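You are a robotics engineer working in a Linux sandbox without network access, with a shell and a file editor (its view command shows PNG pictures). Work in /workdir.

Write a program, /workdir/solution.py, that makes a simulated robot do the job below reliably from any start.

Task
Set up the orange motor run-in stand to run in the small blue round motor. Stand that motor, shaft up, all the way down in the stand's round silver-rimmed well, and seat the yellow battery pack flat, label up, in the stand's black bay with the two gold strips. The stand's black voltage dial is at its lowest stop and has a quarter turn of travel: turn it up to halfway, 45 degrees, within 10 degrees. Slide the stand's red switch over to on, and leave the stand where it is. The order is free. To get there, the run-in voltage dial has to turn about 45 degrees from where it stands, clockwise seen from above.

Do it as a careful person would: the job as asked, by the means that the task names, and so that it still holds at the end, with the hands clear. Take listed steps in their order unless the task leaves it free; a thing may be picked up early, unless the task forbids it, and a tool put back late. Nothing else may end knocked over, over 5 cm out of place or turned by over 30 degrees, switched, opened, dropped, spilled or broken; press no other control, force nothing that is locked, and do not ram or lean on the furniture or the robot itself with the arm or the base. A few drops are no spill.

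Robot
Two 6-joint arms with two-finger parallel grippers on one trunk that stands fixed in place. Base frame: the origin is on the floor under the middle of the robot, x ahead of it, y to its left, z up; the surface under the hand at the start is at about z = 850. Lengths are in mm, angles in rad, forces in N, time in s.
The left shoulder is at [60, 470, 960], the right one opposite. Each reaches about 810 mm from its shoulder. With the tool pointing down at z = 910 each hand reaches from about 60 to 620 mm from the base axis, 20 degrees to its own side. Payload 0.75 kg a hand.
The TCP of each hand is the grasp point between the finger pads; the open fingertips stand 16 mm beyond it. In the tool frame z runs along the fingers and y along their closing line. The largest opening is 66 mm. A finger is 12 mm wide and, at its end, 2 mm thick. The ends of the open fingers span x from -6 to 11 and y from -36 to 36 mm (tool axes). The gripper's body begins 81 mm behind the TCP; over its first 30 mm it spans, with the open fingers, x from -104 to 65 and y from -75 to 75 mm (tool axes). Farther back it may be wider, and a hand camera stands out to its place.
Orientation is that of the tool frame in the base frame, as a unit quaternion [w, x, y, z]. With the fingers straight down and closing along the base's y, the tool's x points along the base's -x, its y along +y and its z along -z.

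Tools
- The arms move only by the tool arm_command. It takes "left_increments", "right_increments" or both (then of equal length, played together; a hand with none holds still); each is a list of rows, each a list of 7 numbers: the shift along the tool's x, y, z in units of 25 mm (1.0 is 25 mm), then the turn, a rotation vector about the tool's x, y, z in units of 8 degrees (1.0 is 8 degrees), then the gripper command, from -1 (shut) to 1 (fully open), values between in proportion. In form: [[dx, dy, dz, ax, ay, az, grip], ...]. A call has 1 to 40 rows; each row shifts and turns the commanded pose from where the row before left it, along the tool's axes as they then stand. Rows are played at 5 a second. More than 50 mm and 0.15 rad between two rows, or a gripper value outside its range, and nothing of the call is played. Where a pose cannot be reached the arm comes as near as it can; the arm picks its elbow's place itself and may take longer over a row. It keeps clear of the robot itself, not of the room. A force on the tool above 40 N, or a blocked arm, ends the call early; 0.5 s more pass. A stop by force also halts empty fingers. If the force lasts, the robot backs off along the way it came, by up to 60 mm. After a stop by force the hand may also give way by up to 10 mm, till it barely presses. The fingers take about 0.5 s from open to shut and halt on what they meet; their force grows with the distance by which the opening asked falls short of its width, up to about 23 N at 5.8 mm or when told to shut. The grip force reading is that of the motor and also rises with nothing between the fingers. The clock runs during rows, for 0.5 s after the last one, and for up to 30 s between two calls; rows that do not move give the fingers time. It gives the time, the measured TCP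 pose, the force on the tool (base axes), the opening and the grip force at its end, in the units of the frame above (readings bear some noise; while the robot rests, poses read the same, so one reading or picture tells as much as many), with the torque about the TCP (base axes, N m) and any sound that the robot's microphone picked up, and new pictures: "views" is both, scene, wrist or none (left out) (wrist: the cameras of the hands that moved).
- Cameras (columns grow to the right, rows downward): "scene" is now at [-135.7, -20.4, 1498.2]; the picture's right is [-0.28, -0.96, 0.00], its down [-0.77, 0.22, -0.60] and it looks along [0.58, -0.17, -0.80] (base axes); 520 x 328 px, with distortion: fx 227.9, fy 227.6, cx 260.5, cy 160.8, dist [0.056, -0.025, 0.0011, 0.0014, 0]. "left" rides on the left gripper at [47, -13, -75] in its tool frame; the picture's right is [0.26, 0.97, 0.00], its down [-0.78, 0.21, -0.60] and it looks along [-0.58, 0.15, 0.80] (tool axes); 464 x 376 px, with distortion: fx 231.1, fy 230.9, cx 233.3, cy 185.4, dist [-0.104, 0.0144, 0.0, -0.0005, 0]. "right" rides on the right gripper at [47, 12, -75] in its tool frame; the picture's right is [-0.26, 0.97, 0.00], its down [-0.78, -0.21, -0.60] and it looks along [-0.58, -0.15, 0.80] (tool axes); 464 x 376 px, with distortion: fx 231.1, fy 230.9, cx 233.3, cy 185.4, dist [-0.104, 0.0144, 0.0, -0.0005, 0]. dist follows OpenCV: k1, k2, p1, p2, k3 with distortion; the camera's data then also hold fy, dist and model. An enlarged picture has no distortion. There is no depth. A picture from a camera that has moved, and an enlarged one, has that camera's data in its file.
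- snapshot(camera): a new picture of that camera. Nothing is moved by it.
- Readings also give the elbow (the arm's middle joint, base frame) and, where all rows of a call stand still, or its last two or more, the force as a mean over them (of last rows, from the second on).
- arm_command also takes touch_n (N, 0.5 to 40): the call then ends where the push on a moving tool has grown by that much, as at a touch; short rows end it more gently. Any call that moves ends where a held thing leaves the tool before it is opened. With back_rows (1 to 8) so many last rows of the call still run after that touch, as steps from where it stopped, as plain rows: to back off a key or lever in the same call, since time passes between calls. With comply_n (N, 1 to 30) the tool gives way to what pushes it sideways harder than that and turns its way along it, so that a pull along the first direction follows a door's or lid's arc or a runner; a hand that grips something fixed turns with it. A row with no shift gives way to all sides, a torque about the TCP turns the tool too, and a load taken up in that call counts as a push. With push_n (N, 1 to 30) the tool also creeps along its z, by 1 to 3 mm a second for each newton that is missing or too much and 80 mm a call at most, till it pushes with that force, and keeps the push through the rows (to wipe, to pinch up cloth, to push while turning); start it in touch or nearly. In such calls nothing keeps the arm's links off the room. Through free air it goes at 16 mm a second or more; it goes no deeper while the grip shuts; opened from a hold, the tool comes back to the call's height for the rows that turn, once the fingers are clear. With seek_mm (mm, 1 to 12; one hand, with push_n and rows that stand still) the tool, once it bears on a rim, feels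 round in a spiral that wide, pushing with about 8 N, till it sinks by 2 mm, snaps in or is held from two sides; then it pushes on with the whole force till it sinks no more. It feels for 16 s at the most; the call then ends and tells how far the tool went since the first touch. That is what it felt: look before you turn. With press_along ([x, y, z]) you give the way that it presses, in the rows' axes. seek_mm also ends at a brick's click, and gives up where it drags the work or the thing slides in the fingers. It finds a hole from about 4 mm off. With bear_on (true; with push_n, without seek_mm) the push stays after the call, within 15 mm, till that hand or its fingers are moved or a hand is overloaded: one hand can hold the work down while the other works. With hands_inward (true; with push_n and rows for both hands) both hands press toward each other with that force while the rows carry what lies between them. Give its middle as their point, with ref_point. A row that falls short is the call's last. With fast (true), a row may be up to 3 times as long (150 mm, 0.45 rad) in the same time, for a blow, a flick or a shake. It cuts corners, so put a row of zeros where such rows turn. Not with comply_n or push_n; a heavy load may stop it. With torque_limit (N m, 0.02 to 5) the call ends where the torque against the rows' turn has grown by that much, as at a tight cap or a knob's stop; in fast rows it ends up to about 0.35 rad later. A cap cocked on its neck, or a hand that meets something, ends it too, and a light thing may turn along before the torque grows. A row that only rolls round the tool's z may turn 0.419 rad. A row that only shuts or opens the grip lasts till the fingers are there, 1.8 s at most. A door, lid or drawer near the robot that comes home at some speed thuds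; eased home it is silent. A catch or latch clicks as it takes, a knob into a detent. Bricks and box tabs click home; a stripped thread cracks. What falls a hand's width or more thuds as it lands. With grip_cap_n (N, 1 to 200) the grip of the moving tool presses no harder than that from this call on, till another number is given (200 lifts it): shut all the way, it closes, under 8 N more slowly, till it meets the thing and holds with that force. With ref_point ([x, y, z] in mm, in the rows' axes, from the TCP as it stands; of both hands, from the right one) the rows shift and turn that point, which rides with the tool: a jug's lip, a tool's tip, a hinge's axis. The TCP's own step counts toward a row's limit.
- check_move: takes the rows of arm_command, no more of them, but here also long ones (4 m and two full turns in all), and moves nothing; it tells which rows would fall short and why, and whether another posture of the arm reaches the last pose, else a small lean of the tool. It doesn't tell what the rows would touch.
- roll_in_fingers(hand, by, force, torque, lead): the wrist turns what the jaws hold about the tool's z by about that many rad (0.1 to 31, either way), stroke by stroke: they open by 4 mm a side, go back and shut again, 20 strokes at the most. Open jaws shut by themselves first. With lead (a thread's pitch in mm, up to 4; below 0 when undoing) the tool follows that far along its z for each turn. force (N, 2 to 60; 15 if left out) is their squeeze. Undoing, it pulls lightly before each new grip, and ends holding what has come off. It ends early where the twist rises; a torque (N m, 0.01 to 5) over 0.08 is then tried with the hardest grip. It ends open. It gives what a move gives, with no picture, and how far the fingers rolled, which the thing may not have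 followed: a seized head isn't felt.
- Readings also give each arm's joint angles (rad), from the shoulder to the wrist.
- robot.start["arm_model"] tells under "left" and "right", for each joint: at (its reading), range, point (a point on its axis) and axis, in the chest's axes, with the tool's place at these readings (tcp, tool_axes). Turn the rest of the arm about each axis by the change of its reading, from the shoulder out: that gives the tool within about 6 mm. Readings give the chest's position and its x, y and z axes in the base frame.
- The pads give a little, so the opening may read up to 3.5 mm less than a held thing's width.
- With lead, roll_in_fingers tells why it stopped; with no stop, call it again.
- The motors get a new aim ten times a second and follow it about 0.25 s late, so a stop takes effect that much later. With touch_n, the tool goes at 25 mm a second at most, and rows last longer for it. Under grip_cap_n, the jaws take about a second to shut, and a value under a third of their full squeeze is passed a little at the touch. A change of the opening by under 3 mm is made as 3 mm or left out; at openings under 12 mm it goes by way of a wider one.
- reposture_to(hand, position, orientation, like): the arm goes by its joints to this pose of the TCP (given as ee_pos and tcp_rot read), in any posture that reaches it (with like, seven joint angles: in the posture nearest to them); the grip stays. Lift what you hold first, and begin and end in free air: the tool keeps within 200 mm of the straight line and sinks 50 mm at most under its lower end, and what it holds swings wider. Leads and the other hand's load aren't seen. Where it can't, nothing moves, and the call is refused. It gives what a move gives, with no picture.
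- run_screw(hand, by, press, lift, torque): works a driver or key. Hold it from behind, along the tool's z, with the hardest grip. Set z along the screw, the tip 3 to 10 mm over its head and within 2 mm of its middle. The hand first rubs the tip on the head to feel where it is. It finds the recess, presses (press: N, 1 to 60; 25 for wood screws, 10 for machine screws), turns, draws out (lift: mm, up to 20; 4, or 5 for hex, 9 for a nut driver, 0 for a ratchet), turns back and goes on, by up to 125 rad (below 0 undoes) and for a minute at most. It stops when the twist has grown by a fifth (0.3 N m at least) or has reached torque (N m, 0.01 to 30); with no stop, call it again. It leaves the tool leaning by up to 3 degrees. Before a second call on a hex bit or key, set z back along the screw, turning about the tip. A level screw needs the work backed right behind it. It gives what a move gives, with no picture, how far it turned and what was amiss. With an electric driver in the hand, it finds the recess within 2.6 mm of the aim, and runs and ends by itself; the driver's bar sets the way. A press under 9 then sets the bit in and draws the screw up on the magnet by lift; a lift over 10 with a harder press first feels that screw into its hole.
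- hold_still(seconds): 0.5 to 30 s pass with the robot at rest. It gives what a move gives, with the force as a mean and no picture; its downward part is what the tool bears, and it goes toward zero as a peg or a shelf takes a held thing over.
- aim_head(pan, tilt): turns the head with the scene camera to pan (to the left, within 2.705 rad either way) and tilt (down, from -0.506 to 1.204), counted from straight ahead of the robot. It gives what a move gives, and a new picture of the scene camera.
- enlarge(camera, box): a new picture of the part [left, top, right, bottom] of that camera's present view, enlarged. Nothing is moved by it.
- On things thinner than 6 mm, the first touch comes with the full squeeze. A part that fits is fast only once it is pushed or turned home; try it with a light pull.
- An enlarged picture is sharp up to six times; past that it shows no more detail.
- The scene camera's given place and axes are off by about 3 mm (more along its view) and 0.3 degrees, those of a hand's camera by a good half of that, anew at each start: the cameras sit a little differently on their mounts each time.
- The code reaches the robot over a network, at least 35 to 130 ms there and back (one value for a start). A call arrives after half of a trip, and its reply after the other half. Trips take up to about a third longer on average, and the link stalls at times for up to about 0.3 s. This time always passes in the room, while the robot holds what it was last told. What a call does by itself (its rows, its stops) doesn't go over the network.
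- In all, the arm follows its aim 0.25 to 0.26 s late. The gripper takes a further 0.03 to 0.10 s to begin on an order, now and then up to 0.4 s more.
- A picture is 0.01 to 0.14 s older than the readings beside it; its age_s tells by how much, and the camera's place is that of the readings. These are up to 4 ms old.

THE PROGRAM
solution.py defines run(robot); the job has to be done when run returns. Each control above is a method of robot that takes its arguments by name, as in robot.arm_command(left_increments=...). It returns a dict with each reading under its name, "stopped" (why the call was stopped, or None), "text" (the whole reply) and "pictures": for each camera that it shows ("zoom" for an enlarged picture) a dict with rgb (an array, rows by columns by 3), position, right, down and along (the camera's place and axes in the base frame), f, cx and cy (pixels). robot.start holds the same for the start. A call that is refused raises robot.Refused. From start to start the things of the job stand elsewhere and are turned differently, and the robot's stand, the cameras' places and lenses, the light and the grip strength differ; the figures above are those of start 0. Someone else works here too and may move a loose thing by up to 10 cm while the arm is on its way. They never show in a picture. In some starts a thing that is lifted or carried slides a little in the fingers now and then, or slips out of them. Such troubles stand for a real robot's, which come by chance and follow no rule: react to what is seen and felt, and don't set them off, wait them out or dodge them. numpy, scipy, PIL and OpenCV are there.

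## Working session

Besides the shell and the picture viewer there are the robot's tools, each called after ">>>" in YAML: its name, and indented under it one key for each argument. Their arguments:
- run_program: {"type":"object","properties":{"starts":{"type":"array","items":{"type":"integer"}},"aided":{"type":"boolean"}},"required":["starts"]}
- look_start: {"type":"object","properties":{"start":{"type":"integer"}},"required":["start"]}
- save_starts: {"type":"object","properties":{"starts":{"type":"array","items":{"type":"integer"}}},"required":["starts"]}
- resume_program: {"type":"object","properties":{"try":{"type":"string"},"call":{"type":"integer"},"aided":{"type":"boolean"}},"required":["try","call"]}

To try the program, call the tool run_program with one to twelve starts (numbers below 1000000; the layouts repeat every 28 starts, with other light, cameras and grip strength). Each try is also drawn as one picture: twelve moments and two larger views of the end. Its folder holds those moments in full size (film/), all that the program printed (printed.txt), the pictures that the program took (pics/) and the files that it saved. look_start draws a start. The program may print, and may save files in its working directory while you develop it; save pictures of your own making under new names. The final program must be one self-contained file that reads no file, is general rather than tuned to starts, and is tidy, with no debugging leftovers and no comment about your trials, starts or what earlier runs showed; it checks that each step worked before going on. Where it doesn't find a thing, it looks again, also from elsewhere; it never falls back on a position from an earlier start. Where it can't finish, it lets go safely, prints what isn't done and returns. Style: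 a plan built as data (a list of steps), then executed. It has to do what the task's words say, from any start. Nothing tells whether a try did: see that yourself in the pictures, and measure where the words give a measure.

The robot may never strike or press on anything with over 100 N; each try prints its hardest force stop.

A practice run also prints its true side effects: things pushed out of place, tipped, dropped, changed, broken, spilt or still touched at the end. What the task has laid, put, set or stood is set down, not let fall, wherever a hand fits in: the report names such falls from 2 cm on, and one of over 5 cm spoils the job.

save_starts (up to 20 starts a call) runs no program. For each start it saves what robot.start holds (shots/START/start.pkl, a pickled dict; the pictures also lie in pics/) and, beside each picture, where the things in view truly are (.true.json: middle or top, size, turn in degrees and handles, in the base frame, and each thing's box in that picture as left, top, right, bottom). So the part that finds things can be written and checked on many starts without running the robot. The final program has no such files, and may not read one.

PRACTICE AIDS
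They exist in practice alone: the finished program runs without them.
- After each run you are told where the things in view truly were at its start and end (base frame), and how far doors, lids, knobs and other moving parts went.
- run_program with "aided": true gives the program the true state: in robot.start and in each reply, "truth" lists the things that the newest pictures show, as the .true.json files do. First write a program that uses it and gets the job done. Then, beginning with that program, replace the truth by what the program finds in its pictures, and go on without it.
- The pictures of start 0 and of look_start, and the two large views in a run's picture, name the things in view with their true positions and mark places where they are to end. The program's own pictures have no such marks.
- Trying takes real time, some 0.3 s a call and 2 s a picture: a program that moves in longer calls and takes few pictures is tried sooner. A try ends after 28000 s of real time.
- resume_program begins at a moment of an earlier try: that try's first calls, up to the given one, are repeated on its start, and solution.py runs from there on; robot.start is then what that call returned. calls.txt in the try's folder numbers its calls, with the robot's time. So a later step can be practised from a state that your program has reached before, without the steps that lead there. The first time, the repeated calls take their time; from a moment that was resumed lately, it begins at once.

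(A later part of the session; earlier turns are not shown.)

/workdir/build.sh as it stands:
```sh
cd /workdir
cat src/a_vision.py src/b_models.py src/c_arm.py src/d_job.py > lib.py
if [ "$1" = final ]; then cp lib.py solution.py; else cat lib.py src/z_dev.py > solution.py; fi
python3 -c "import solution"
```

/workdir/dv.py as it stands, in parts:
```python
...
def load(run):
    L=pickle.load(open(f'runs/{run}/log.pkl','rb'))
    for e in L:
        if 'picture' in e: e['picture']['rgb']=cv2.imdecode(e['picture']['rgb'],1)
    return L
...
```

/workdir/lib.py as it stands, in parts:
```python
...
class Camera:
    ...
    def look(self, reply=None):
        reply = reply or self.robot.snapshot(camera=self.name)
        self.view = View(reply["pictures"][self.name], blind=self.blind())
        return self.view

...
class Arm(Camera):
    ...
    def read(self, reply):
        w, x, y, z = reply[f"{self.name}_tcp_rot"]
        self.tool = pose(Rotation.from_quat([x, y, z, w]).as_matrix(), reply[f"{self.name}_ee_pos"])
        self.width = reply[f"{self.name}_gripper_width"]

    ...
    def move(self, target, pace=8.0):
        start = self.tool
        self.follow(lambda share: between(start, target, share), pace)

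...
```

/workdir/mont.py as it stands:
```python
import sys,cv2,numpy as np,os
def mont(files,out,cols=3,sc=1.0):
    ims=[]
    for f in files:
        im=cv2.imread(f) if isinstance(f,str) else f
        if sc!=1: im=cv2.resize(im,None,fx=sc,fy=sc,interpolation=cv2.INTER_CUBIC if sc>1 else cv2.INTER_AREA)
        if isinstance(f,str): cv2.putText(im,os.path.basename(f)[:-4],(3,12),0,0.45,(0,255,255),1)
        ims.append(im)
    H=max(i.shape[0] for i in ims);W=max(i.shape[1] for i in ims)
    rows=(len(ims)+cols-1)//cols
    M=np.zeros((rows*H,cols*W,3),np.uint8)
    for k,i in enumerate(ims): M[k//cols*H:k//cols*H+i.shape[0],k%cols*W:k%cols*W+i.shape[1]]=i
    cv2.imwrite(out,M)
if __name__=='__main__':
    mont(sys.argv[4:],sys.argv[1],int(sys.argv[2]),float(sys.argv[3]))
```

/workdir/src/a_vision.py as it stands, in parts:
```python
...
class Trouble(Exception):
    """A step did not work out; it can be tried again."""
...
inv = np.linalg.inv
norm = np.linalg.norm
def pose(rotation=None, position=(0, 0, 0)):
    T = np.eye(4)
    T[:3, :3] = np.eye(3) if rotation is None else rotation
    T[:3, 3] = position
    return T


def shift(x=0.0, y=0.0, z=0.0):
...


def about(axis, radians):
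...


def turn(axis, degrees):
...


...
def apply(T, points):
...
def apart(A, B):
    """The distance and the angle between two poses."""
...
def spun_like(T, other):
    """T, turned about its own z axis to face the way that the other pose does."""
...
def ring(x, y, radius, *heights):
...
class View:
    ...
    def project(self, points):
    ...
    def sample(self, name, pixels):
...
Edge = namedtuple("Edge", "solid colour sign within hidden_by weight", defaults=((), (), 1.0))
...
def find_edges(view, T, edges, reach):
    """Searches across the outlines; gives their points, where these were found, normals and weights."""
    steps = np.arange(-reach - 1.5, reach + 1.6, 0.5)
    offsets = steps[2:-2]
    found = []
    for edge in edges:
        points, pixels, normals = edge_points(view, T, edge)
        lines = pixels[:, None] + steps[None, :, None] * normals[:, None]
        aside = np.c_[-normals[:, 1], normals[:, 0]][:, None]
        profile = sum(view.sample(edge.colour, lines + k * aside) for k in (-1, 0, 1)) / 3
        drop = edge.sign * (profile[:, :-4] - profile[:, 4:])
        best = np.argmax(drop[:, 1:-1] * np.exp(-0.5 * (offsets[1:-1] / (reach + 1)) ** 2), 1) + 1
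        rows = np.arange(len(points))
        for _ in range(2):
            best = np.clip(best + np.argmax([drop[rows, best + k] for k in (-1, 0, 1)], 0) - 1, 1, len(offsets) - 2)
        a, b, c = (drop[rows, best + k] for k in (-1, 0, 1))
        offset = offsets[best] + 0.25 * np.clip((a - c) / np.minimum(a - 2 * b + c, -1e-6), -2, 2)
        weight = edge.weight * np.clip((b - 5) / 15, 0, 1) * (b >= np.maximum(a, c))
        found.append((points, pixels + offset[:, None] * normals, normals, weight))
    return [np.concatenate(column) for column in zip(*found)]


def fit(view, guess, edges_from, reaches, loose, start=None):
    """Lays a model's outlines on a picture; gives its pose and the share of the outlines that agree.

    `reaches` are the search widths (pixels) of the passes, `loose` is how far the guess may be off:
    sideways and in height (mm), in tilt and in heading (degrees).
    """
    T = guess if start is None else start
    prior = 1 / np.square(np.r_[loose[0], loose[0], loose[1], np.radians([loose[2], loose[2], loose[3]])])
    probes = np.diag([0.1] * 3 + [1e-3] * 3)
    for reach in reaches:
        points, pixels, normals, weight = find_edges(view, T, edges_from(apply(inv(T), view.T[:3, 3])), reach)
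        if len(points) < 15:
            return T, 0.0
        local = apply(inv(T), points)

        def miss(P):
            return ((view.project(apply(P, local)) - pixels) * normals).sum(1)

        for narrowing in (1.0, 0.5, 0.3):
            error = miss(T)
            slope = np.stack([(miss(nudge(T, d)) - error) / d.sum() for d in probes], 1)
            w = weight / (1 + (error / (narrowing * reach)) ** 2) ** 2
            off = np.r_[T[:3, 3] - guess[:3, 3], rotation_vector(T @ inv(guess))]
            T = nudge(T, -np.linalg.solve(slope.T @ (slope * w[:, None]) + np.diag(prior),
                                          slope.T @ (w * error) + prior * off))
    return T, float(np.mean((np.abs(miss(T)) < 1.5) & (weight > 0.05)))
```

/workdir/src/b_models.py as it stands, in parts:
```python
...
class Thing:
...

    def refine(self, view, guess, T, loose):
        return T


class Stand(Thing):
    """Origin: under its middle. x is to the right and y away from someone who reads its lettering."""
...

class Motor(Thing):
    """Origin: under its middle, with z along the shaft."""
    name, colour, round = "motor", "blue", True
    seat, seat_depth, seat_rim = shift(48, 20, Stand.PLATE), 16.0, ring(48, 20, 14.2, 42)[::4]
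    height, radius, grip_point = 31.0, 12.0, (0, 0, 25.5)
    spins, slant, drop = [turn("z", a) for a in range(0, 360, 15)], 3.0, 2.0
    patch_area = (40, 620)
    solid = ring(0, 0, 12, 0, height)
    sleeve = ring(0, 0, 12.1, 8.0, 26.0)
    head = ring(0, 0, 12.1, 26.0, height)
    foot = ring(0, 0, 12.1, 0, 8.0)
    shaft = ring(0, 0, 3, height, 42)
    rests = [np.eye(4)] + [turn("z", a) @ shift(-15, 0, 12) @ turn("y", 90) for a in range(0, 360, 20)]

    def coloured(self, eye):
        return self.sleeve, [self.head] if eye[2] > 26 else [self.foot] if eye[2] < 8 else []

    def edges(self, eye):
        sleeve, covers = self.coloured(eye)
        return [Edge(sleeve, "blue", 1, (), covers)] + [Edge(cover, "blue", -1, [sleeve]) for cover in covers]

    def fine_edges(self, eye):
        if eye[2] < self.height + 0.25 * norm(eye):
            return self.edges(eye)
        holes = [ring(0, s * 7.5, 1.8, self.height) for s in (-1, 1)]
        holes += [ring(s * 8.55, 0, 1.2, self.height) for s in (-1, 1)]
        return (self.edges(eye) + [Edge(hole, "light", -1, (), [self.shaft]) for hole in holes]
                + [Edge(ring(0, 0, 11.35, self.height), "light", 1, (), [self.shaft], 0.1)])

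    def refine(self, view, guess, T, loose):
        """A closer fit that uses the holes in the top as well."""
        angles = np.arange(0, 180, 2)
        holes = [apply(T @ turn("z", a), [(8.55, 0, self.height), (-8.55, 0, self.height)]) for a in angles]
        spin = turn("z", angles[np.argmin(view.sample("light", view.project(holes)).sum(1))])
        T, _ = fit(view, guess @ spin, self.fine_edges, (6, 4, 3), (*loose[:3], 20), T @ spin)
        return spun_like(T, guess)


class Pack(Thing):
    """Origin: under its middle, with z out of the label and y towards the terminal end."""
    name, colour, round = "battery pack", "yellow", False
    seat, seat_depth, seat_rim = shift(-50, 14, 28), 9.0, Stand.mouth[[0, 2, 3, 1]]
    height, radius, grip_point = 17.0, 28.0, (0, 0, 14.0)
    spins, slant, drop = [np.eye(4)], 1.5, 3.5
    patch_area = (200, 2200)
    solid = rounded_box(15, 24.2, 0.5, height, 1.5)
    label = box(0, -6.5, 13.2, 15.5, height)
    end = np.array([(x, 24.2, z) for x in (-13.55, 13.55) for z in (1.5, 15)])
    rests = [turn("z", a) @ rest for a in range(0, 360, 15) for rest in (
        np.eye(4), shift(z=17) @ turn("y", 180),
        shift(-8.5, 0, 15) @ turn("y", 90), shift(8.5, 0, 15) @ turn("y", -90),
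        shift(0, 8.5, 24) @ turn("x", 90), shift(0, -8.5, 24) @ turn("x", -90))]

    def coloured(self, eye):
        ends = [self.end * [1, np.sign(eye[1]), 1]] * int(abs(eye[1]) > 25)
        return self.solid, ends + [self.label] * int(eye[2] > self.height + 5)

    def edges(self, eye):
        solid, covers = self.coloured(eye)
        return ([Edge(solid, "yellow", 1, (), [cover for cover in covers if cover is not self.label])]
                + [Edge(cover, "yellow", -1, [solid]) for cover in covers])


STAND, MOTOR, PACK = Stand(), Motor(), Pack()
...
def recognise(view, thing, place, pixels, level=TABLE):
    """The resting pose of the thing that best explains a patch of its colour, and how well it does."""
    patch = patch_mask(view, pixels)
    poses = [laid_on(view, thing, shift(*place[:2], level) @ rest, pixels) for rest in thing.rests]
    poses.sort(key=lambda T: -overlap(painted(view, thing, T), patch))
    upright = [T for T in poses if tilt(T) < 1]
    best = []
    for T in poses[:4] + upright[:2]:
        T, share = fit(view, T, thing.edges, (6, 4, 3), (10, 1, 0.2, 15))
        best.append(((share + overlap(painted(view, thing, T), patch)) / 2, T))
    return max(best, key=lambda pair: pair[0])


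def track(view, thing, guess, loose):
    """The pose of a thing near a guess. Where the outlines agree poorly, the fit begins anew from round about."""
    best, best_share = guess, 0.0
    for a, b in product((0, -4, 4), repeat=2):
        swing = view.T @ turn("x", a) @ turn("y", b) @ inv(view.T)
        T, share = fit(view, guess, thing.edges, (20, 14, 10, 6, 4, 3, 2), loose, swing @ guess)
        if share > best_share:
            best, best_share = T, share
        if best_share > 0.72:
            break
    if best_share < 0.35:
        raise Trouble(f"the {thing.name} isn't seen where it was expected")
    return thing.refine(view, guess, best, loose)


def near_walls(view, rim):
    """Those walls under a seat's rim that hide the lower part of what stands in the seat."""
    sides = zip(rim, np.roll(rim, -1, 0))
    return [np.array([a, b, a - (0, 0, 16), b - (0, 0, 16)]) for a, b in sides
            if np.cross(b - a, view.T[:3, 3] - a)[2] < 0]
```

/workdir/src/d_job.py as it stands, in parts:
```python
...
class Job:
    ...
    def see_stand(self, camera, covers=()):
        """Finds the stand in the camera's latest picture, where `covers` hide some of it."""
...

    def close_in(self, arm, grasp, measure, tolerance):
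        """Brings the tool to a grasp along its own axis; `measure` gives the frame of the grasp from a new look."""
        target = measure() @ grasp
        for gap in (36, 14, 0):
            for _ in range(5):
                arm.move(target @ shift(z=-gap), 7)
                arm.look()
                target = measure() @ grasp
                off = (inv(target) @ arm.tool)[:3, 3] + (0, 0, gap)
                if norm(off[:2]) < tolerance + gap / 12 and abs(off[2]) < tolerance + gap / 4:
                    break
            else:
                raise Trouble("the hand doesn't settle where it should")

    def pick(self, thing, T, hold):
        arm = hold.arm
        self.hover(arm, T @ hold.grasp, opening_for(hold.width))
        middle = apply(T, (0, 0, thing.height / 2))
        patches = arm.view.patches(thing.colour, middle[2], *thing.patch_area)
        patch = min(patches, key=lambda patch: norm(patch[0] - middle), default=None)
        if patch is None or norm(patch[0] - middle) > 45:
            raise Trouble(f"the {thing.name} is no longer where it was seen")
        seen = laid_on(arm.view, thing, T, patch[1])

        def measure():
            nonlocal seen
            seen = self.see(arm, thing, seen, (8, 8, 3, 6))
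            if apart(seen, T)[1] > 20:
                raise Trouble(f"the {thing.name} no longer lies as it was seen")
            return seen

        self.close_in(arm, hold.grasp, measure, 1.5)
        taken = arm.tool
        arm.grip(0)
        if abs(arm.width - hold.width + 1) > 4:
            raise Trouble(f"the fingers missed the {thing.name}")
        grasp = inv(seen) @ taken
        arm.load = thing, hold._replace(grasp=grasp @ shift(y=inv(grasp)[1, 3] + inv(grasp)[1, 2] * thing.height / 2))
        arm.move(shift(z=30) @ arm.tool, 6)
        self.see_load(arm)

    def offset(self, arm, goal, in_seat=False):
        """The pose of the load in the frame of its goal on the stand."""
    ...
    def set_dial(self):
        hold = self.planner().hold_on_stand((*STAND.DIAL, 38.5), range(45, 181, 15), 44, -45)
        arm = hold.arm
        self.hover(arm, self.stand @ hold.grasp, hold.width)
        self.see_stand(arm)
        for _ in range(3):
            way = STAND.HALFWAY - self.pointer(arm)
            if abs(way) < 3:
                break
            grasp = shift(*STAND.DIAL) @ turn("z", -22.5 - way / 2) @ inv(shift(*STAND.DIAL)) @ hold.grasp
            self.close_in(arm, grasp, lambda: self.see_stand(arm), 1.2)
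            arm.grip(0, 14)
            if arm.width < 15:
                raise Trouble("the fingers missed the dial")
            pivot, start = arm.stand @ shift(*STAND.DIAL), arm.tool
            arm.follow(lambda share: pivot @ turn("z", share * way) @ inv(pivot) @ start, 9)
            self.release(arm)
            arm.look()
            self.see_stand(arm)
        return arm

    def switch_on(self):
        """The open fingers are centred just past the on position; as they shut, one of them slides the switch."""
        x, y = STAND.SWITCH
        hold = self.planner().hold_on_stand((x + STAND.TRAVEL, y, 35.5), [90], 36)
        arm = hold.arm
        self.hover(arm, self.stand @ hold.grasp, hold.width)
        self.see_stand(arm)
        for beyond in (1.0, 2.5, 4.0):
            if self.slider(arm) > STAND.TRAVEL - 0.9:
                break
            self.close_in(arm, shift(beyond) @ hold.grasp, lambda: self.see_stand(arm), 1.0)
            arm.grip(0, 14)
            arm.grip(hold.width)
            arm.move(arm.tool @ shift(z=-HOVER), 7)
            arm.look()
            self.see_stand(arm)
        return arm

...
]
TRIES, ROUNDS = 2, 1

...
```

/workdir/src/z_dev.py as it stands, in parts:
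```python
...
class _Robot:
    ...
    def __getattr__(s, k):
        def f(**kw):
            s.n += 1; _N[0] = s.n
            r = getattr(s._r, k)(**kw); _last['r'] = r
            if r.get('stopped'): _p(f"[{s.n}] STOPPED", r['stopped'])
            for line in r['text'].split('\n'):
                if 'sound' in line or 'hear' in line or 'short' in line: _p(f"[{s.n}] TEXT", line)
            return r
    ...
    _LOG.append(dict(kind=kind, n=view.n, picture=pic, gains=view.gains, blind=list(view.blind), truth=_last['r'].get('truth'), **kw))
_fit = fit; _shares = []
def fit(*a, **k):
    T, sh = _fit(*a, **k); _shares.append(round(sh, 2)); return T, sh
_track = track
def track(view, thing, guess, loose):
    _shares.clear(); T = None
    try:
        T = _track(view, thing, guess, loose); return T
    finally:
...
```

```bash
cd /workdir && python3 - <<'EOF'
s=open('src/b_models.py').read()
a=s.index('class Motor(Thing):'); b=s.index('class Pack(Thing):')
s=s[:a]+'''class Motor(Thing):
    """Origin: under its middle, with z along the shaft and x towards a screw hole."""
    name, colour, round = "motor", "blue", True
    seat, seat_depth, seat_rim = shift(48, 20, Stand.PLATE), 16.0, ring(48, 20, 14.2, 42)[::4]
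    height, radius, grip_point = 31.2, 12.2, (0, 0, 25.5)
    spins, slant, drop = [turn("z", a) for a in range(0, 360, 15)], 2.0, 3.0
    patch_area = (40, 620)
    solid = ring(0, 0, radius, 0, height)
    sleeve = ring(0, 0, 12.5, 8.2, 26.15)
    head = ring(0, 0, 12.5, 26.15, height)
    foot = ring(0, 0, 12.5, 0, 8.2)
    shaft = np.vstack([ring(0, 0, 3.2, height, 33.2), ring(0, 0, 1.2, 43)])
    rests = [np.eye(4)] + [turn("z", a) @ shift(-15, 0, 12.2) @ turn("y", 90) for a in range(0, 360, 20)]

    def coloured(self, eye):
        return self.sleeve, [self.head] if eye[2] > 26 else [self.foot] if eye[2] < 8 else []

    def edges(self, eye):
        sleeve, covers = self.coloured(eye)
        return [Edge(sleeve, "blue", 1, (), covers, 0.3)] + [Edge(cover, "blue", -1, [sleeve]) for cover in covers]

    def edges_with_top(self, eye):
        holes = [ring(s * 8.5, 0, 1.2, self.height) for s in (-1, 1)]
        holes += [ring(0, s * 7.66, 1.8, self.height + 0.15) for s in (-1, 1)]
        return (self.edges(eye) + [Edge(hole, "light", -1, (), [self.shaft]) for hole in holes]
                + [Edge(ring(0, 0, 11.32, self.height), "light", 1, (), [self.shaft], 0.3)])

    def closely(self, view, guess, T, loose):
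        """Uses the holes in the top as well, where that is in view."""
        eye = apply(inv(T), view.T[:3, 3])
        if eye[2] < self.height + 0.2 * norm(eye):
            return super().closely(view, guess, T, loose)
        angles = np.arange(0, 180, 3)
        across = [(s * r, 0, self.height) for s in (-1, 1) for r in (7.5, 8.5, 9.5)]
        light = view.sample("light", view.project([apply(T @ turn("z", a), across) for a in angles]))
        spins = [turn("z", angles[np.argmin(light.sum(1))] + a) for a in (0, 90)]
        fits = [fit(view, guess @ spin, self.edges_with_top, (8, 5, 3, 2), (*loose[:3], 20), T @ spin) for spin in spins]
        T, share = max(fits, key=lambda found: found[1])
        return spun_like(T, guess), share


'''+s[b:]
s=s.replace('''    def refine(self, view, guess, T, loose):
        return T
''','''    def closely(self, view, guess, T, loose):
        """A fit from a pose T that is nearly right."""
        return fit(view, guess, self.edges, (6, 4, 3, 2), loose, T)
''')
a=s.index('def track('); b=s.index('def near_walls')
s=s[:a]+'''def track(view, thing, guess, loose):
    """The pose of a thing near a guess. Where the outlines agree poorly, the fit begins anew from round about."""
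    best, best_share = thing.closely(view, guess, guess, loose)
    for a, b in product((0, -4, 4), repeat=2):
        if best_share > 0.72:
            break
        swing = view.T @ turn("x", a) @ turn("y", b) @ inv(view.T)
        T, _ = fit(view, guess, thing.edges, (20, 14, 10), loose, swing @ guess)
        T, share = thing.closely(view, guess, T, loose)
        if share > best_share + 0.02:
            best, best_share = T, share
    if best_share < 0.4:
        raise Trouble(f"the {thing.name} isn't seen where it was expected")
    return best


'''+s[b:]
s=s.replace("(6, 4, 3), (10, 1, 0.2, 15))","(6, 4, 3), (10, 0.05, 0.05, 15))")
open('src/b_models.py','w').write(s)

s=open('src/a_vision.py').read()
s=s.replace('''        weight = edge.weight * np.clip((b - 5) / 15, 0, 1) * (b >= np.maximum(a, c))
        found.append((points, pixels + offset[:, None] * normals, normals, weight))''','''        strength = np.clip((b - 5) / 15, 0, 1) * (b >= np.maximum(a, c))
        found.append((points, pixels + offset[:, None] * normals, normals, strength, np.full(len(b), edge.weight)))''')
s=s.replace("where these were found, normals and weights.","where these were found, normals, strengths and weights.")
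s=s.replace('''        points, pixels, normals, weight = find_edges(view, T, edges_from(apply(inv(T), view.T[:3, 3])), reach)
''','''        edges = edges_from(apply(inv(T), view.T[:3, 3]))
        points, pixels, normals, strength, weight = find_edges(view, T, edges, reach)
''')
s=s.replace("w = weight / (1 +","w = weight * strength / (1 +")
s=s.replace("return T, float(np.mean((np.abs(miss(T)) < 1.5) & (weight > 0.05)))","return T, float(np.average((np.abs(miss(T)) < 1.5) & (strength > 0.1), weights=weight))")
open('src/a_vision.py','w').write(s)

s=open('src/z_dev.py').read()
s=s.replace("_last['r'] = r\n","_last['r'] = {**_last.get('r', {}), **r}\n")
s=s.replace('''_fit = fit; _shares = []
def fit(*a, **k):
    T, sh = _fit(*a, **k); _shares.append(round(sh, 2)); return T, sh
''','''_shares = []
def _closely(th):
    old = th.closely
    def f(*a):
        T, sh = old(*a); _shares.append(round(sh, 2)); return T, sh
    th.closely = f
for _th in (STAND, MOTOR, PACK): _closely(_th)
''')
open('src/z_dev.py','w').write(s)

s=open('src/d_job.py').read()
a=s.index('    def close_in('); b=s.index('    def pick(')
s=s[:a]+'''    def close_in(self, arm, grasp, measure, tolerance):
        """Brings the tool to a grasp along its own axis; `measure` gives the frame of the grasp from a new look."""
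        target = measure() @ grasp
        for gap in (36, 16, 5, 0):
            for _ in range(3):
                aim = target @ shift(z=-gap)
                arm.move(aim if apart(aim, arm.tool)[1] > 1.5 else pose(arm.tool[:3, :3], aim[:3, 3]), 7)
                arm.look()
                target = measure() @ grasp
                off = (inv(target) @ arm.tool)[:3, 3] + (0, 0, gap)
                miss = max(norm(off[:2]) - gap / 8, abs(off[2]) - gap / 3)
                if miss < tolerance:
                    break
            if miss > tolerance + 3:
                raise Trouble("the hand doesn't settle where it should")

'''+s[b:]
s=s.replace("self.close_in(arm, hold.grasp, measure, 1.5)","self.close_in(arm, hold.grasp, measure, 2.0)")
s=s.replace("lambda: self.see_stand(arm), 1.2)","lambda: self.see_stand(arm), 1.6)").replace("lambda: self.see_stand(arm), 1.0)","lambda: self.see_stand(arm), 1.4)")
s=s.replace("TRIES, ROUNDS = 2, 1","TRIES, ROUNDS = 4, 1")
open('src/d_job.py','w').write(s)
EOF
sh build.sh
```

```text
(no output)
```

>>> run_program:
  starts: [0,4]
  aided: true

```text
start 0: the program ran to its end; ended at 166 s after 165 calls; force stops 0; side effects: none; picture: runs/010_start0/film.png
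truly, at the start (base frame, mm): brushed motor middle [441.0, -320.0, 866.0], turned 177.0 degrees; run-in stand motor well top [420.0, -98.0, 876.0], turned -90.0 degrees; battery pack middle [268.0, 102.0, 858.0], turned 60.0 degrees; run-in stand pack bay top [414.0, 0.0, 878.0], turned -90.0 degrees; run-in voltage dial middle [374.0, -54.0, 884.0], turned to 0.0 degrees (shut 0.0, open 90.0); run-in stand switch middle [372.0, -3.0, 880.0], slid to 0.0 (shut 0.0, open 8.0); motor run-in stand middle [400.0, -50.0, 871.0], turned -90.0 degrees; battery pack middle [515.0, -80.0, 858.0], turned -10.0 degrees; battery pack middle [520.0, -350.0, 858.0], turned -20.0 degrees; charger mode dial middle [620.0, -220.0, 894.0], turned to 0.0 degrees (shut 0.0, open 90.0); battery pack middle [580.0, -50.0, 858.0], turned -82.0 degrees; charger start key middle [622.0, -258.0, 888.0], slid to -0.0 (shut 0.0, open 2.0); brushed motor middle [590.0, 80.0, 866.0], turned -90.0 degrees; pack charger middle [640.0, -210.0, 873.0], turned -90.0 degrees; cross wrench middle [615.0, 221.0, 854.0], turned -104.0 degrees
truly, at the end (base frame, mm): brushed motor middle [421.0, -98.0, 892.0], turned -82.0 degrees; run-in stand motor well top [421.0, -99.0, 876.0], turned -89.0 degrees; battery pack middle [414.0, -1.0, 886.0], turned -89.0 degrees; run-in stand pack bay top [414.0, -1.0, 878.0], turned -89.0 degrees; run-in voltage dial middle [374.0, -56.0, 884.0], turned to 45.2 degrees (shut 0.0, open 90.0); run-in stand switch middle [371.0, -13.0, 880.0], slid to 8.0 (shut 0.0, open 8.0); battery pack middle [520.0, -350.0, 858.0], turned -20.0 degrees; ribbed front wheel middle [540.0, 400.0, 877.0], turned 0.0 degrees; front suspension arm middle [538.0, 437.0, 875.0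], turned to -0.1 degrees (shut -2.0, open 11.0); front suspension arm middle [536.0, 514.0, 875.0], turned to -0.1 degrees (shut -2.0, open 11.0); motor shaft middle [421.0, -98.0, 913.0], turned to 28569.3 degrees (shut 0.0, open 360.0); ribbed front wheel middle [538.0, 548.0, 877.0], turned -3.0 degrees
truly, parts that move: run-in voltage dial turns from 0 (shut) to 90 (open) degrees: 0 at the start, 0 to 45.2 on the way, 45.2 at the end; run-in stand switch slides from 0 (shut) to 8 (open) mm: 0 at the start, 0 to 8 on the way, 8 at the end; charger mode dial turns from 0 (shut) to 90 (open) degrees: 0 at the start, 0 to 0 on the way, 0 at the end; charger start key slides from 0 (shut) to 2 (open) mm: -0 at the start, -0 to -0 on the way, -0 at the end; front suspension arm turns from -2 (shut) to 11 (open) degrees: -0.1 at the start, -0.1 to -0.1 on the way, -0.1 at the end; front suspension arm turns from -2 (shut) to 11 (open) degrees: -0.1 at the start, -0.1 to -0.1 on the way, -0.1 at the end; tie rod slides from -7 (shut) to 7 (open) mm: -0 at the start, -0 to -0 on the way, -0 at the end; steering knuckle turns from -25 (shut) to 25 (open) degrees: -0 at the start, -0 to -0 on the way, -0 at the end
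Done: the motor stands in the well, the battery pack lies in the bay, the dial is at halfway, the switch is on.
calls 165 t 164.9 cpu 11

start 4: the program ran to its end; ended at 476 s after 377 calls; force stops 0; side effects: run stand was pushed out of place; run stand is still touched; pack is still touched; picture: runs/010_start4/film.png
truly, at the start (base frame, mm): brushed motor middle [301.0, -261.0, 866.0], turned 135.0 degrees; run-in stand motor well top [420.0, -148.0, 876.0], turned -90.0 degrees; battery pack middle [342.0, 185.0, 858.0], turned 54.0 degrees; run-in stand pack bay top [414.0, -50.0, 878.0], turned -90.0 degrees; run-in voltage dial middle [374.0, -104.0, 884.0], turned to 0.0 degrees (shut 0.0, open 90.0); run-in stand switch middle [372.0, -53.0, 880.0], slid to 0.0 (shut 0.0, open 8.0); motor run-in stand middle [400.0, -100.0, 871.0], turned -90.0 degrees; battery pack middle [515.0, -130.0, 858.0], turned -10.0 degrees; battery pack middle [580.0, -100.0, 858.0], turned -82.0 degrees; battery pack middle [520.0, -400.0, 858.0], turned -20.0 degrees; charger mode dial middle [620.0, -270.0, 894.0], turned to 0.0 degrees (shut 0.0, open 90.0); charger start key middle [622.0, -308.0, 888.0], slid to -0.0 (shut 0.0, open 2.0); brushed motor middle [590.0, 30.0, 866.0], turned -90.0 degrees; pack charger middle [640.0, -260.0, 873.0], turned -90.0 degrees; cross wrench middle [615.0, 171.0, 854.0], turned -104.0 degrees
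truly, at the end (base frame, mm): brushed motor middle [287.0, -472.0, 1090.0], turned 83.0 degrees; run-in stand motor well top [282.0, -475.0, 1074.0], turned -56.0 degrees; battery pack middle [226.0, -395.0, 1090.0], turned -57.0 degrees; run-in stand pack bay top [223.0, -396.0, 1079.0], turned -56.0 degrees; run-in voltage dial middle [223.0, -462.0, 1096.0], turned to 0.0 degrees (shut 0.0, open 90.0); run-in stand switch middle [192.0, -421.0, 1093.0], slid to 0.0 (shut 0.0, open 8.0); motor run-in stand middle [238.0, -446.0, 1076.0], turned -56.0 degrees; front suspension arm middle [538.0, 387.0, 875.0], turned to -0.1 degrees (shut -2.0, open 11.0); battery pack middle [520.0, -400.0, 858.0], turned -20.0 degrees; front suspension arm middle [536.0, 464.0, 875.0], turned to -0.1 degrees (shut -2.0, open 11.0); ribbed front wheel middle [540.0, 350.0, 877.0], turned 0.0 degrees; ribbed front wheel middle [538.0, 498.0, 877.0], turned -3.0 degrees
truly, parts that move: run-in voltage dial turns from 0 (shut) to 90 (open) degrees: 0 at the start, 0 to 0 on the way, 0 at the end; run-in stand switch slides from 0 (shut) to 8 (open) mm: 0 at the start, 0 to 0 on the way, 0 at the end; charger mode dial turns from 0 (shut) to 90 (open) degrees: 0 at the start, 0 to 0 on the way, 0 at the end; charger start key slides from 0 (shut) to 2 (open) mm: -0 at the start, -0 to -0 on the way, -0 at the end; front suspension arm turns from -2 (shut) to 11 (open) degrees: -0.1 at the start, -0.1 to -0.1 on the way, -0.1 at the end; front suspension arm turns from -2 (shut) to 11 (open) degrees: -0.1 at the start, -0.1 to -0.1 on the way, -0.1 at the end; steering knuckle turns from -25 (shut) to 25 (open) degrees: -0 at the start, -0 to -0 on the way, -0 at the end; tie rod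 slides from -7 (shut) to 7 (open) mm: -0 at the start, -0 to -0 on the way, -0 at the end
Trouble before the battery pack lies in the bay: the stand isn't seen where it was expected
Trouble before the battery pack lies in the bay: the stand wasn't found
Trouble before the battery pack lies in the bay: the stand wasn't found
Trouble before the battery pack lies in the bay: the stand wasn't found
Trouble before the dial is at halfway: the stand wasn't found
Trouble before the dial is at halfway: the stand wasn't found
Trouble before the dial is at halfway: the stand wasn't found
Trouble before the dial is at halfway: the stand wasn't found
Trouble before the switch is on: the stand wasn't found
Trouble before the switch is on: the stand wasn't found
Trouble before the switch is on: the stand wasn't found
Trouble before the switch is on: the stand wasn't found
Not done: the motor stands in the well, the battery pack lies in the bay, the dial is at halfway, the switch is on.
calls 377 t 476.1 cpu 36
```

```bash
cd /workdir && cut -c1-140 runs/010_start4/dev.txt | grep -v "track" | sed -n '1,200p' | awk '/wasn.t found/{exit} {print}' | tail -52; grep -n "FAIL" -B6 runs/010_start4/dev.txt | head -12 | cut -c1-140
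```

```text
[112] t98 l move [-6.1 23.7 65.6] 0.0deg err [ -1.6   3.1 -12.5] 1.5deg F [ 0. -1. -9.] w 55.0
[113] t100 l move [ 0.   0.  48.8] 0.0deg err [0.  0.4 1.1] 0.3deg F [-0. -0. -9.] w 55.0
[114] t104 l move [-42.2 374.  124.9] 49.1deg err [-3.1  1.3  1.7] 1.6deg F [ 9. -5.  7.] w 55.0
[119]   recognise battery pack 0.89 [274.1  -9.7 850. ] tilt 0 hd 15
[119] next_carry 0.6 right hd 105 lean 25 -> [409.6 -53.6 878. ] hd 0 lean 25 w 30
[120] t111 r move [  57.2  355.7 -157.1] 78.0deg err [ 3.7  0.2 -4.3] 0.9deg F [ -8. -12.  -1.] w 56.4
[121] t112 r move [-3.6 -0.3 -3.3] 0.9deg err [-0.9 -2.5 -3.3] 0.7deg F [11. 14. -2.] w 56.4
[124] t114 r move [  2.5  16.3 -28.4] 3.0deg err [1.  3.6 2.2] 0.9deg F [-2. -5.  2.] w 56.4
[127] t116 r move [ -3.3   4.2 -19.4] 0.0deg err [-2.3 -1.7 -0.9] 0.7deg F [3. 0. 6.] w 56.4
[130] t118 r move [ 1.3  6.2 -9.3] 0.0deg err [0.9 0.6 0.8] 0.4deg F [ -7. -13.   2.] w 56.4
[133] t119 r move [-1.5  1.7 -5.1] 0.0deg err [-1.2 -0.4 -1.2] 0.2deg F [2. 2. 6.] w 56.4
[136] grip (0,) w 28.8 f 27.8 F [0.6, -1.5, 6.3]
[137] t123 r move [ 0.  0. 30.] 0.0deg err [ 0.1 -0.2 -3.3] 0.6deg F [-1.  0. -9.] w 28.8
[140] t125 r move [ 0.   0.  45.9] 0.0deg err [-1.   1.   0.2] 0.1deg F [-0. -0. -9.] w 28.8
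[141] t131 r move [126.  -39.6   4. ] 102.7deg err [-2.  -0.   2.5] 0.6deg F [-10. -16.  -3.] w 28.8
[143] offset [ 1.7 -5.9 48.9] rv[-0.5 -0.2  3.3] in hand [ 4.5 -0.5 22.7]
[144] t133 r move [  5.8   1.8 -19.9] 3.3deg err [0.7 2.4 0.2] 0.4deg F [ -9. -15.  -1.] w 28.8
[146] offset [-2.   1.1 29.2] rv[ 0.1  0.3 -0.4] in hand [ 4.3 -0.5 22.6]
[147] t135 r move [ -1.2  -1.9 -15.2] 0.0deg err [-1.  -2.9 -1.4] 0.6deg F [2. 4. 5.] w 28.8
[149] offset [ 3.4 -1.  12.5] rv[ 0.1 -0.3 -0.4] in hand [ 4.5 -0.6 22.9]
[150] t136 r move [1.1 3.3 1.5] 0.0deg err [0.4 1.2 1.6] 0.4deg F [-10. -17.  -3.] w 28.8
[152] offset [-1.4  0.3 15.9] rv[ 0.1  0.3 -0.6] in hand [ 4.6 -0.7 22.7]
[153] t138 r move [-0.4 -1.4 -1.9] 0.0deg err [-0.9 -0.9 -4. ] 0.6deg F [ 7. 14. -0.] w 28.8
[155] offset [ 1.2 -0.9 10. ] rv[-0.2 -0.4 -0.3] in hand [ 4.1 -0.7 22.8]
[156] t139 r move [0.9 1.1 4. ] 0.0deg err [-0.2  1.4  1.7] 0.4deg F [-6. -8. -7.] w 28.8
[158] offset [-1.9 -0.3 15.6] rv[-0.1  0.3 -0.1] in hand [ 4.1 -0.1 22.8]
[159] t140 r move [ 0.2 -1.9 -1.6] 0.0deg err [ 0.3 -1.4 -2.6] 0.4deg F [10. 18. -1.] w 28.8
[161] offset [ 2.3  0.  10.9] rv[-0.4 -0.3 -0.4] in hand [ 4.8 -1.  23.3]
[162] t142 r move [0.  2.2 3.1] 0.0deg err [0.9 1.7 3.1] 0.7deg F [ -8. -16.  -2.] w 28.8
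[164] offset [-2.2  1.1 17.9] rv[ 0.1  0.6 -0.4] in hand [ 4.3 -0.6 22.5]
[165] t143 r move [-1.2 -2.1 -3.9] 0.0deg err [-1.4 -1.8 -2.4] 0.8deg F [11. 17. -1.] w 28.8
[167] offset [ 2.1 -1.9 10.6] rv[-0.6 -0.4 -0.5] in hand [ 5.  -0.9 23.2]
[168] t145 r move [1.9 2.  3.4] 0.0deg err [0.4 0.9 2.8] 0.6deg F [ -9. -14.  -3.] w 28.8
[170] offset [-1.3  0.9 17.6] rv[-0.1  0.4 -0.3] in hand [ 4.  -0.3 22.7]
[171] t147 r move [ -0.9  -1.2 -12.6] 0.0deg err [ 0.2 -0.4  0.6] 0.1deg F [1. 3. 5.] w 28.8
[173] offset [ 0.3 -0.1  5.5] rv[-0.5  0.2 -0.5] in hand [ 4.6 -0.5 22.5]
[174] t148 r move [ 0.1  0.4 -7. ] 0.0deg err [0.3 0.1 3.2] 0.3deg F [ 0.  2. 10.] w 28.8
[176] offset [-0.   0.3  1.7] rv[-0.5  0.2 -0.6] in hand [ 4.5 -0.4 22.7]
[177] grip (54.8,) w 29.3 f 0.0 F [-0.3, -2.7, -1.1]
[178] t159 r move [-29.7   1.5  63.3] 0.0deg err [ -0.8  -0.8 -17.8] 1.8deg F [  2.   2. -16.] w 29.3
[179] !!! Trouble before the battery pack lies in the bay: the stand isn't seen where it was expected
[180] grip (55.3,) w 29.3 f 0.0 F [2.3, 4.1, -12.3]
[181] t167 r move [ 0.   0.  21.6] 0.0deg err [-0.4  0.6  0.5] 0.4deg F [  1.   1. -14.] w 29.3
[182] t171 r move [-147.2 -350.9  125.5] 41.2deg err [-6.8 -2.3  3.4] 2.0deg F [9. 5. 1.] w 29.3
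[184]   recognise stand 0.12 [175.5  58.9 850. ] tilt 0 hd 51
[186]   recognise stand 0.12 [178.7 143.2 850. ] tilt 0 hd 52
[188]   recognise stand 0.21 [ 381.  -646.3  850. ] tilt 0 hd -77
[189]   recognise stand 0.11 [175.7  -9.8 850. ] tilt 0 hd 52
[190] t180 l move [ 200.1 -279.7  -72.7] 30.7deg err [-5.3 -9.1 -5.2] 0.8deg F [-11.  11.  -5.] w 55.0
[192] t184 l move [-191.7  287.5   76.2] 31.7deg err [ 0.5  5.9 -1.1] 1.0deg F [10. -5.  7.] w 55.0
[193] t187 r move [203.8 280.7 -74.4] 30.3deg err [ 1.5  5.2 -8. ] 1.3deg F [-12. -12.  -9.] w 29.3
[195] t191 r move [-198.5 -283.6   79. ] 30.9deg err [-2.7 -0.3  1.6] 1.4deg F [8. 6. 1.] w 29.3
169-[174] t148 r move [ 0.1  0.4 -7. ] 0.0deg err [0.3 0.1 3.2] 0.3deg F [ 0.  2. 10.] w 28.8
170-[176]   track battery [0.82] [413.6 -51.5 881.9] tilt 0.7 hd -92.9 d [ 0.2  0.1 -0.2]
171-[175]   track stand [0.98] [ 397.3 -100.8  851.8] tilt 0.4 hd -92.3 d [ 0.3  0.3 -0.2]
172-[176] offset [-0.   0.3  1.7] rv[-0.5  0.2 -0.6] in hand [ 4.5 -0.4 22.7]
173-[177] grip (54.8,) w 29.3 f 0.0 F [-0.3, -2.7, -1.1]
174-[178] t159 r move [-29.7   1.5  63.3] 0.0deg err [ -0.8  -0.8 -17.8] 1.8deg F [  2.   2. -16.] w 29.3
175:[179]   track stand max 0.31 of 10 FAIL
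```

```bash
cd /workdir && cat > j1.py <<'EOF'
import pickle,sys,numpy as np
import matplotlib; matplotlib.use('Agg'); import matplotlib.pyplot as plt
runs=sys.argv[1:]
fig,ax=plt.subplots(len(runs)*2,5,figsize=(16,2.6*2*len(runs)))
for r,run in enumerate(runs):
  L=[e for e in pickle.load(open(f'runs/{run}/log.pkl','rb')) if e['kind']=='move' and e['n']<178]
  for s,side in enumerate(('left','right')):
    M=[e for e in L if e['side']==side]
    for k,j in enumerate((0,1,2,3,4)):
        d=np.array([e['q'][j]-e['q0'][j] for e in M])*1e3; sl=np.array([e['aim'][j]-e['q'][j] for e in M])*1e3
        a=ax[2*r+s,k]; a.scatter(np.arcsinh(d/2),sl,c=[e['q'][2] for e in M],s=14); a.set_title(f'{run} {side} j{j}',fontsize=8); a.grid()
plt.tight_layout(); plt.savefig('v/a.png',dpi=85)
EOF
python3 j1.py 010_start0 010_start4
```

```text
Traceback (most recent call last):
  File "/workdir/j1.py", line 2, in <module>
    import matplotlib; matplotlib.use('Agg'); import matplotlib.pyplot as plt
    ^^^^^^^^^^^^^^^^^
ModuleNotFoundError: No module named 'matplotlib'
```

```bash
cd /workdir && cat > j1.py <<'EOF'
import pickle,sys,numpy as np,cv2
from mont import mont
ims=[]
for run in sys.argv[1:]:
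  L=[e for e in pickle.load(open(f'runs/{run}/log.pkl','rb')) if e['kind']=='move' and e['n']<178]
  for side in ('left','right'):
    M=[e for e in L if e['side']==side]
    for j in (0,1,2,3,4):
        im=np.full((220,280,3),255,np.uint8)
        for y in range(-40,41,10): cv2.line(im,(0,110-int(y*2.6)),(280,110-int(y*2.6)),(150,150,150) if y==0 else (220,220,220))
        for x in (0,-2,2,-10,10,-100,100): u=140+int(np.arcsinh(x/2)*20); cv2.line(im,(u,0),(u,220),(150,150,150) if x==0 else (220,220,220))
        for e in M:
            d=(e['q'][j]-e['q0'][j])*1e3; sl=(e['aim'][j]-e['q'][j])*1e3; c=int(np.clip((e['q'][2]-0.6)/1.2,0,1)*255)
            cv2.circle(im,(140+int(np.arcsinh(d/2)*20),110-int(sl*2.6)),2,(c,0,255-c),-1)
        cv2.putText(im,f'{run} {side} j{j}',(3,12),0,0.4,(0,0,0)); cv2.rectangle(im,(0,0),(279,219),(0,0,0)); ims.append(im)
mont(ims,'v/a.png',5,1)
EOF
python3 j1.py 010_start0 010_start4
```

```text
(no output)
```

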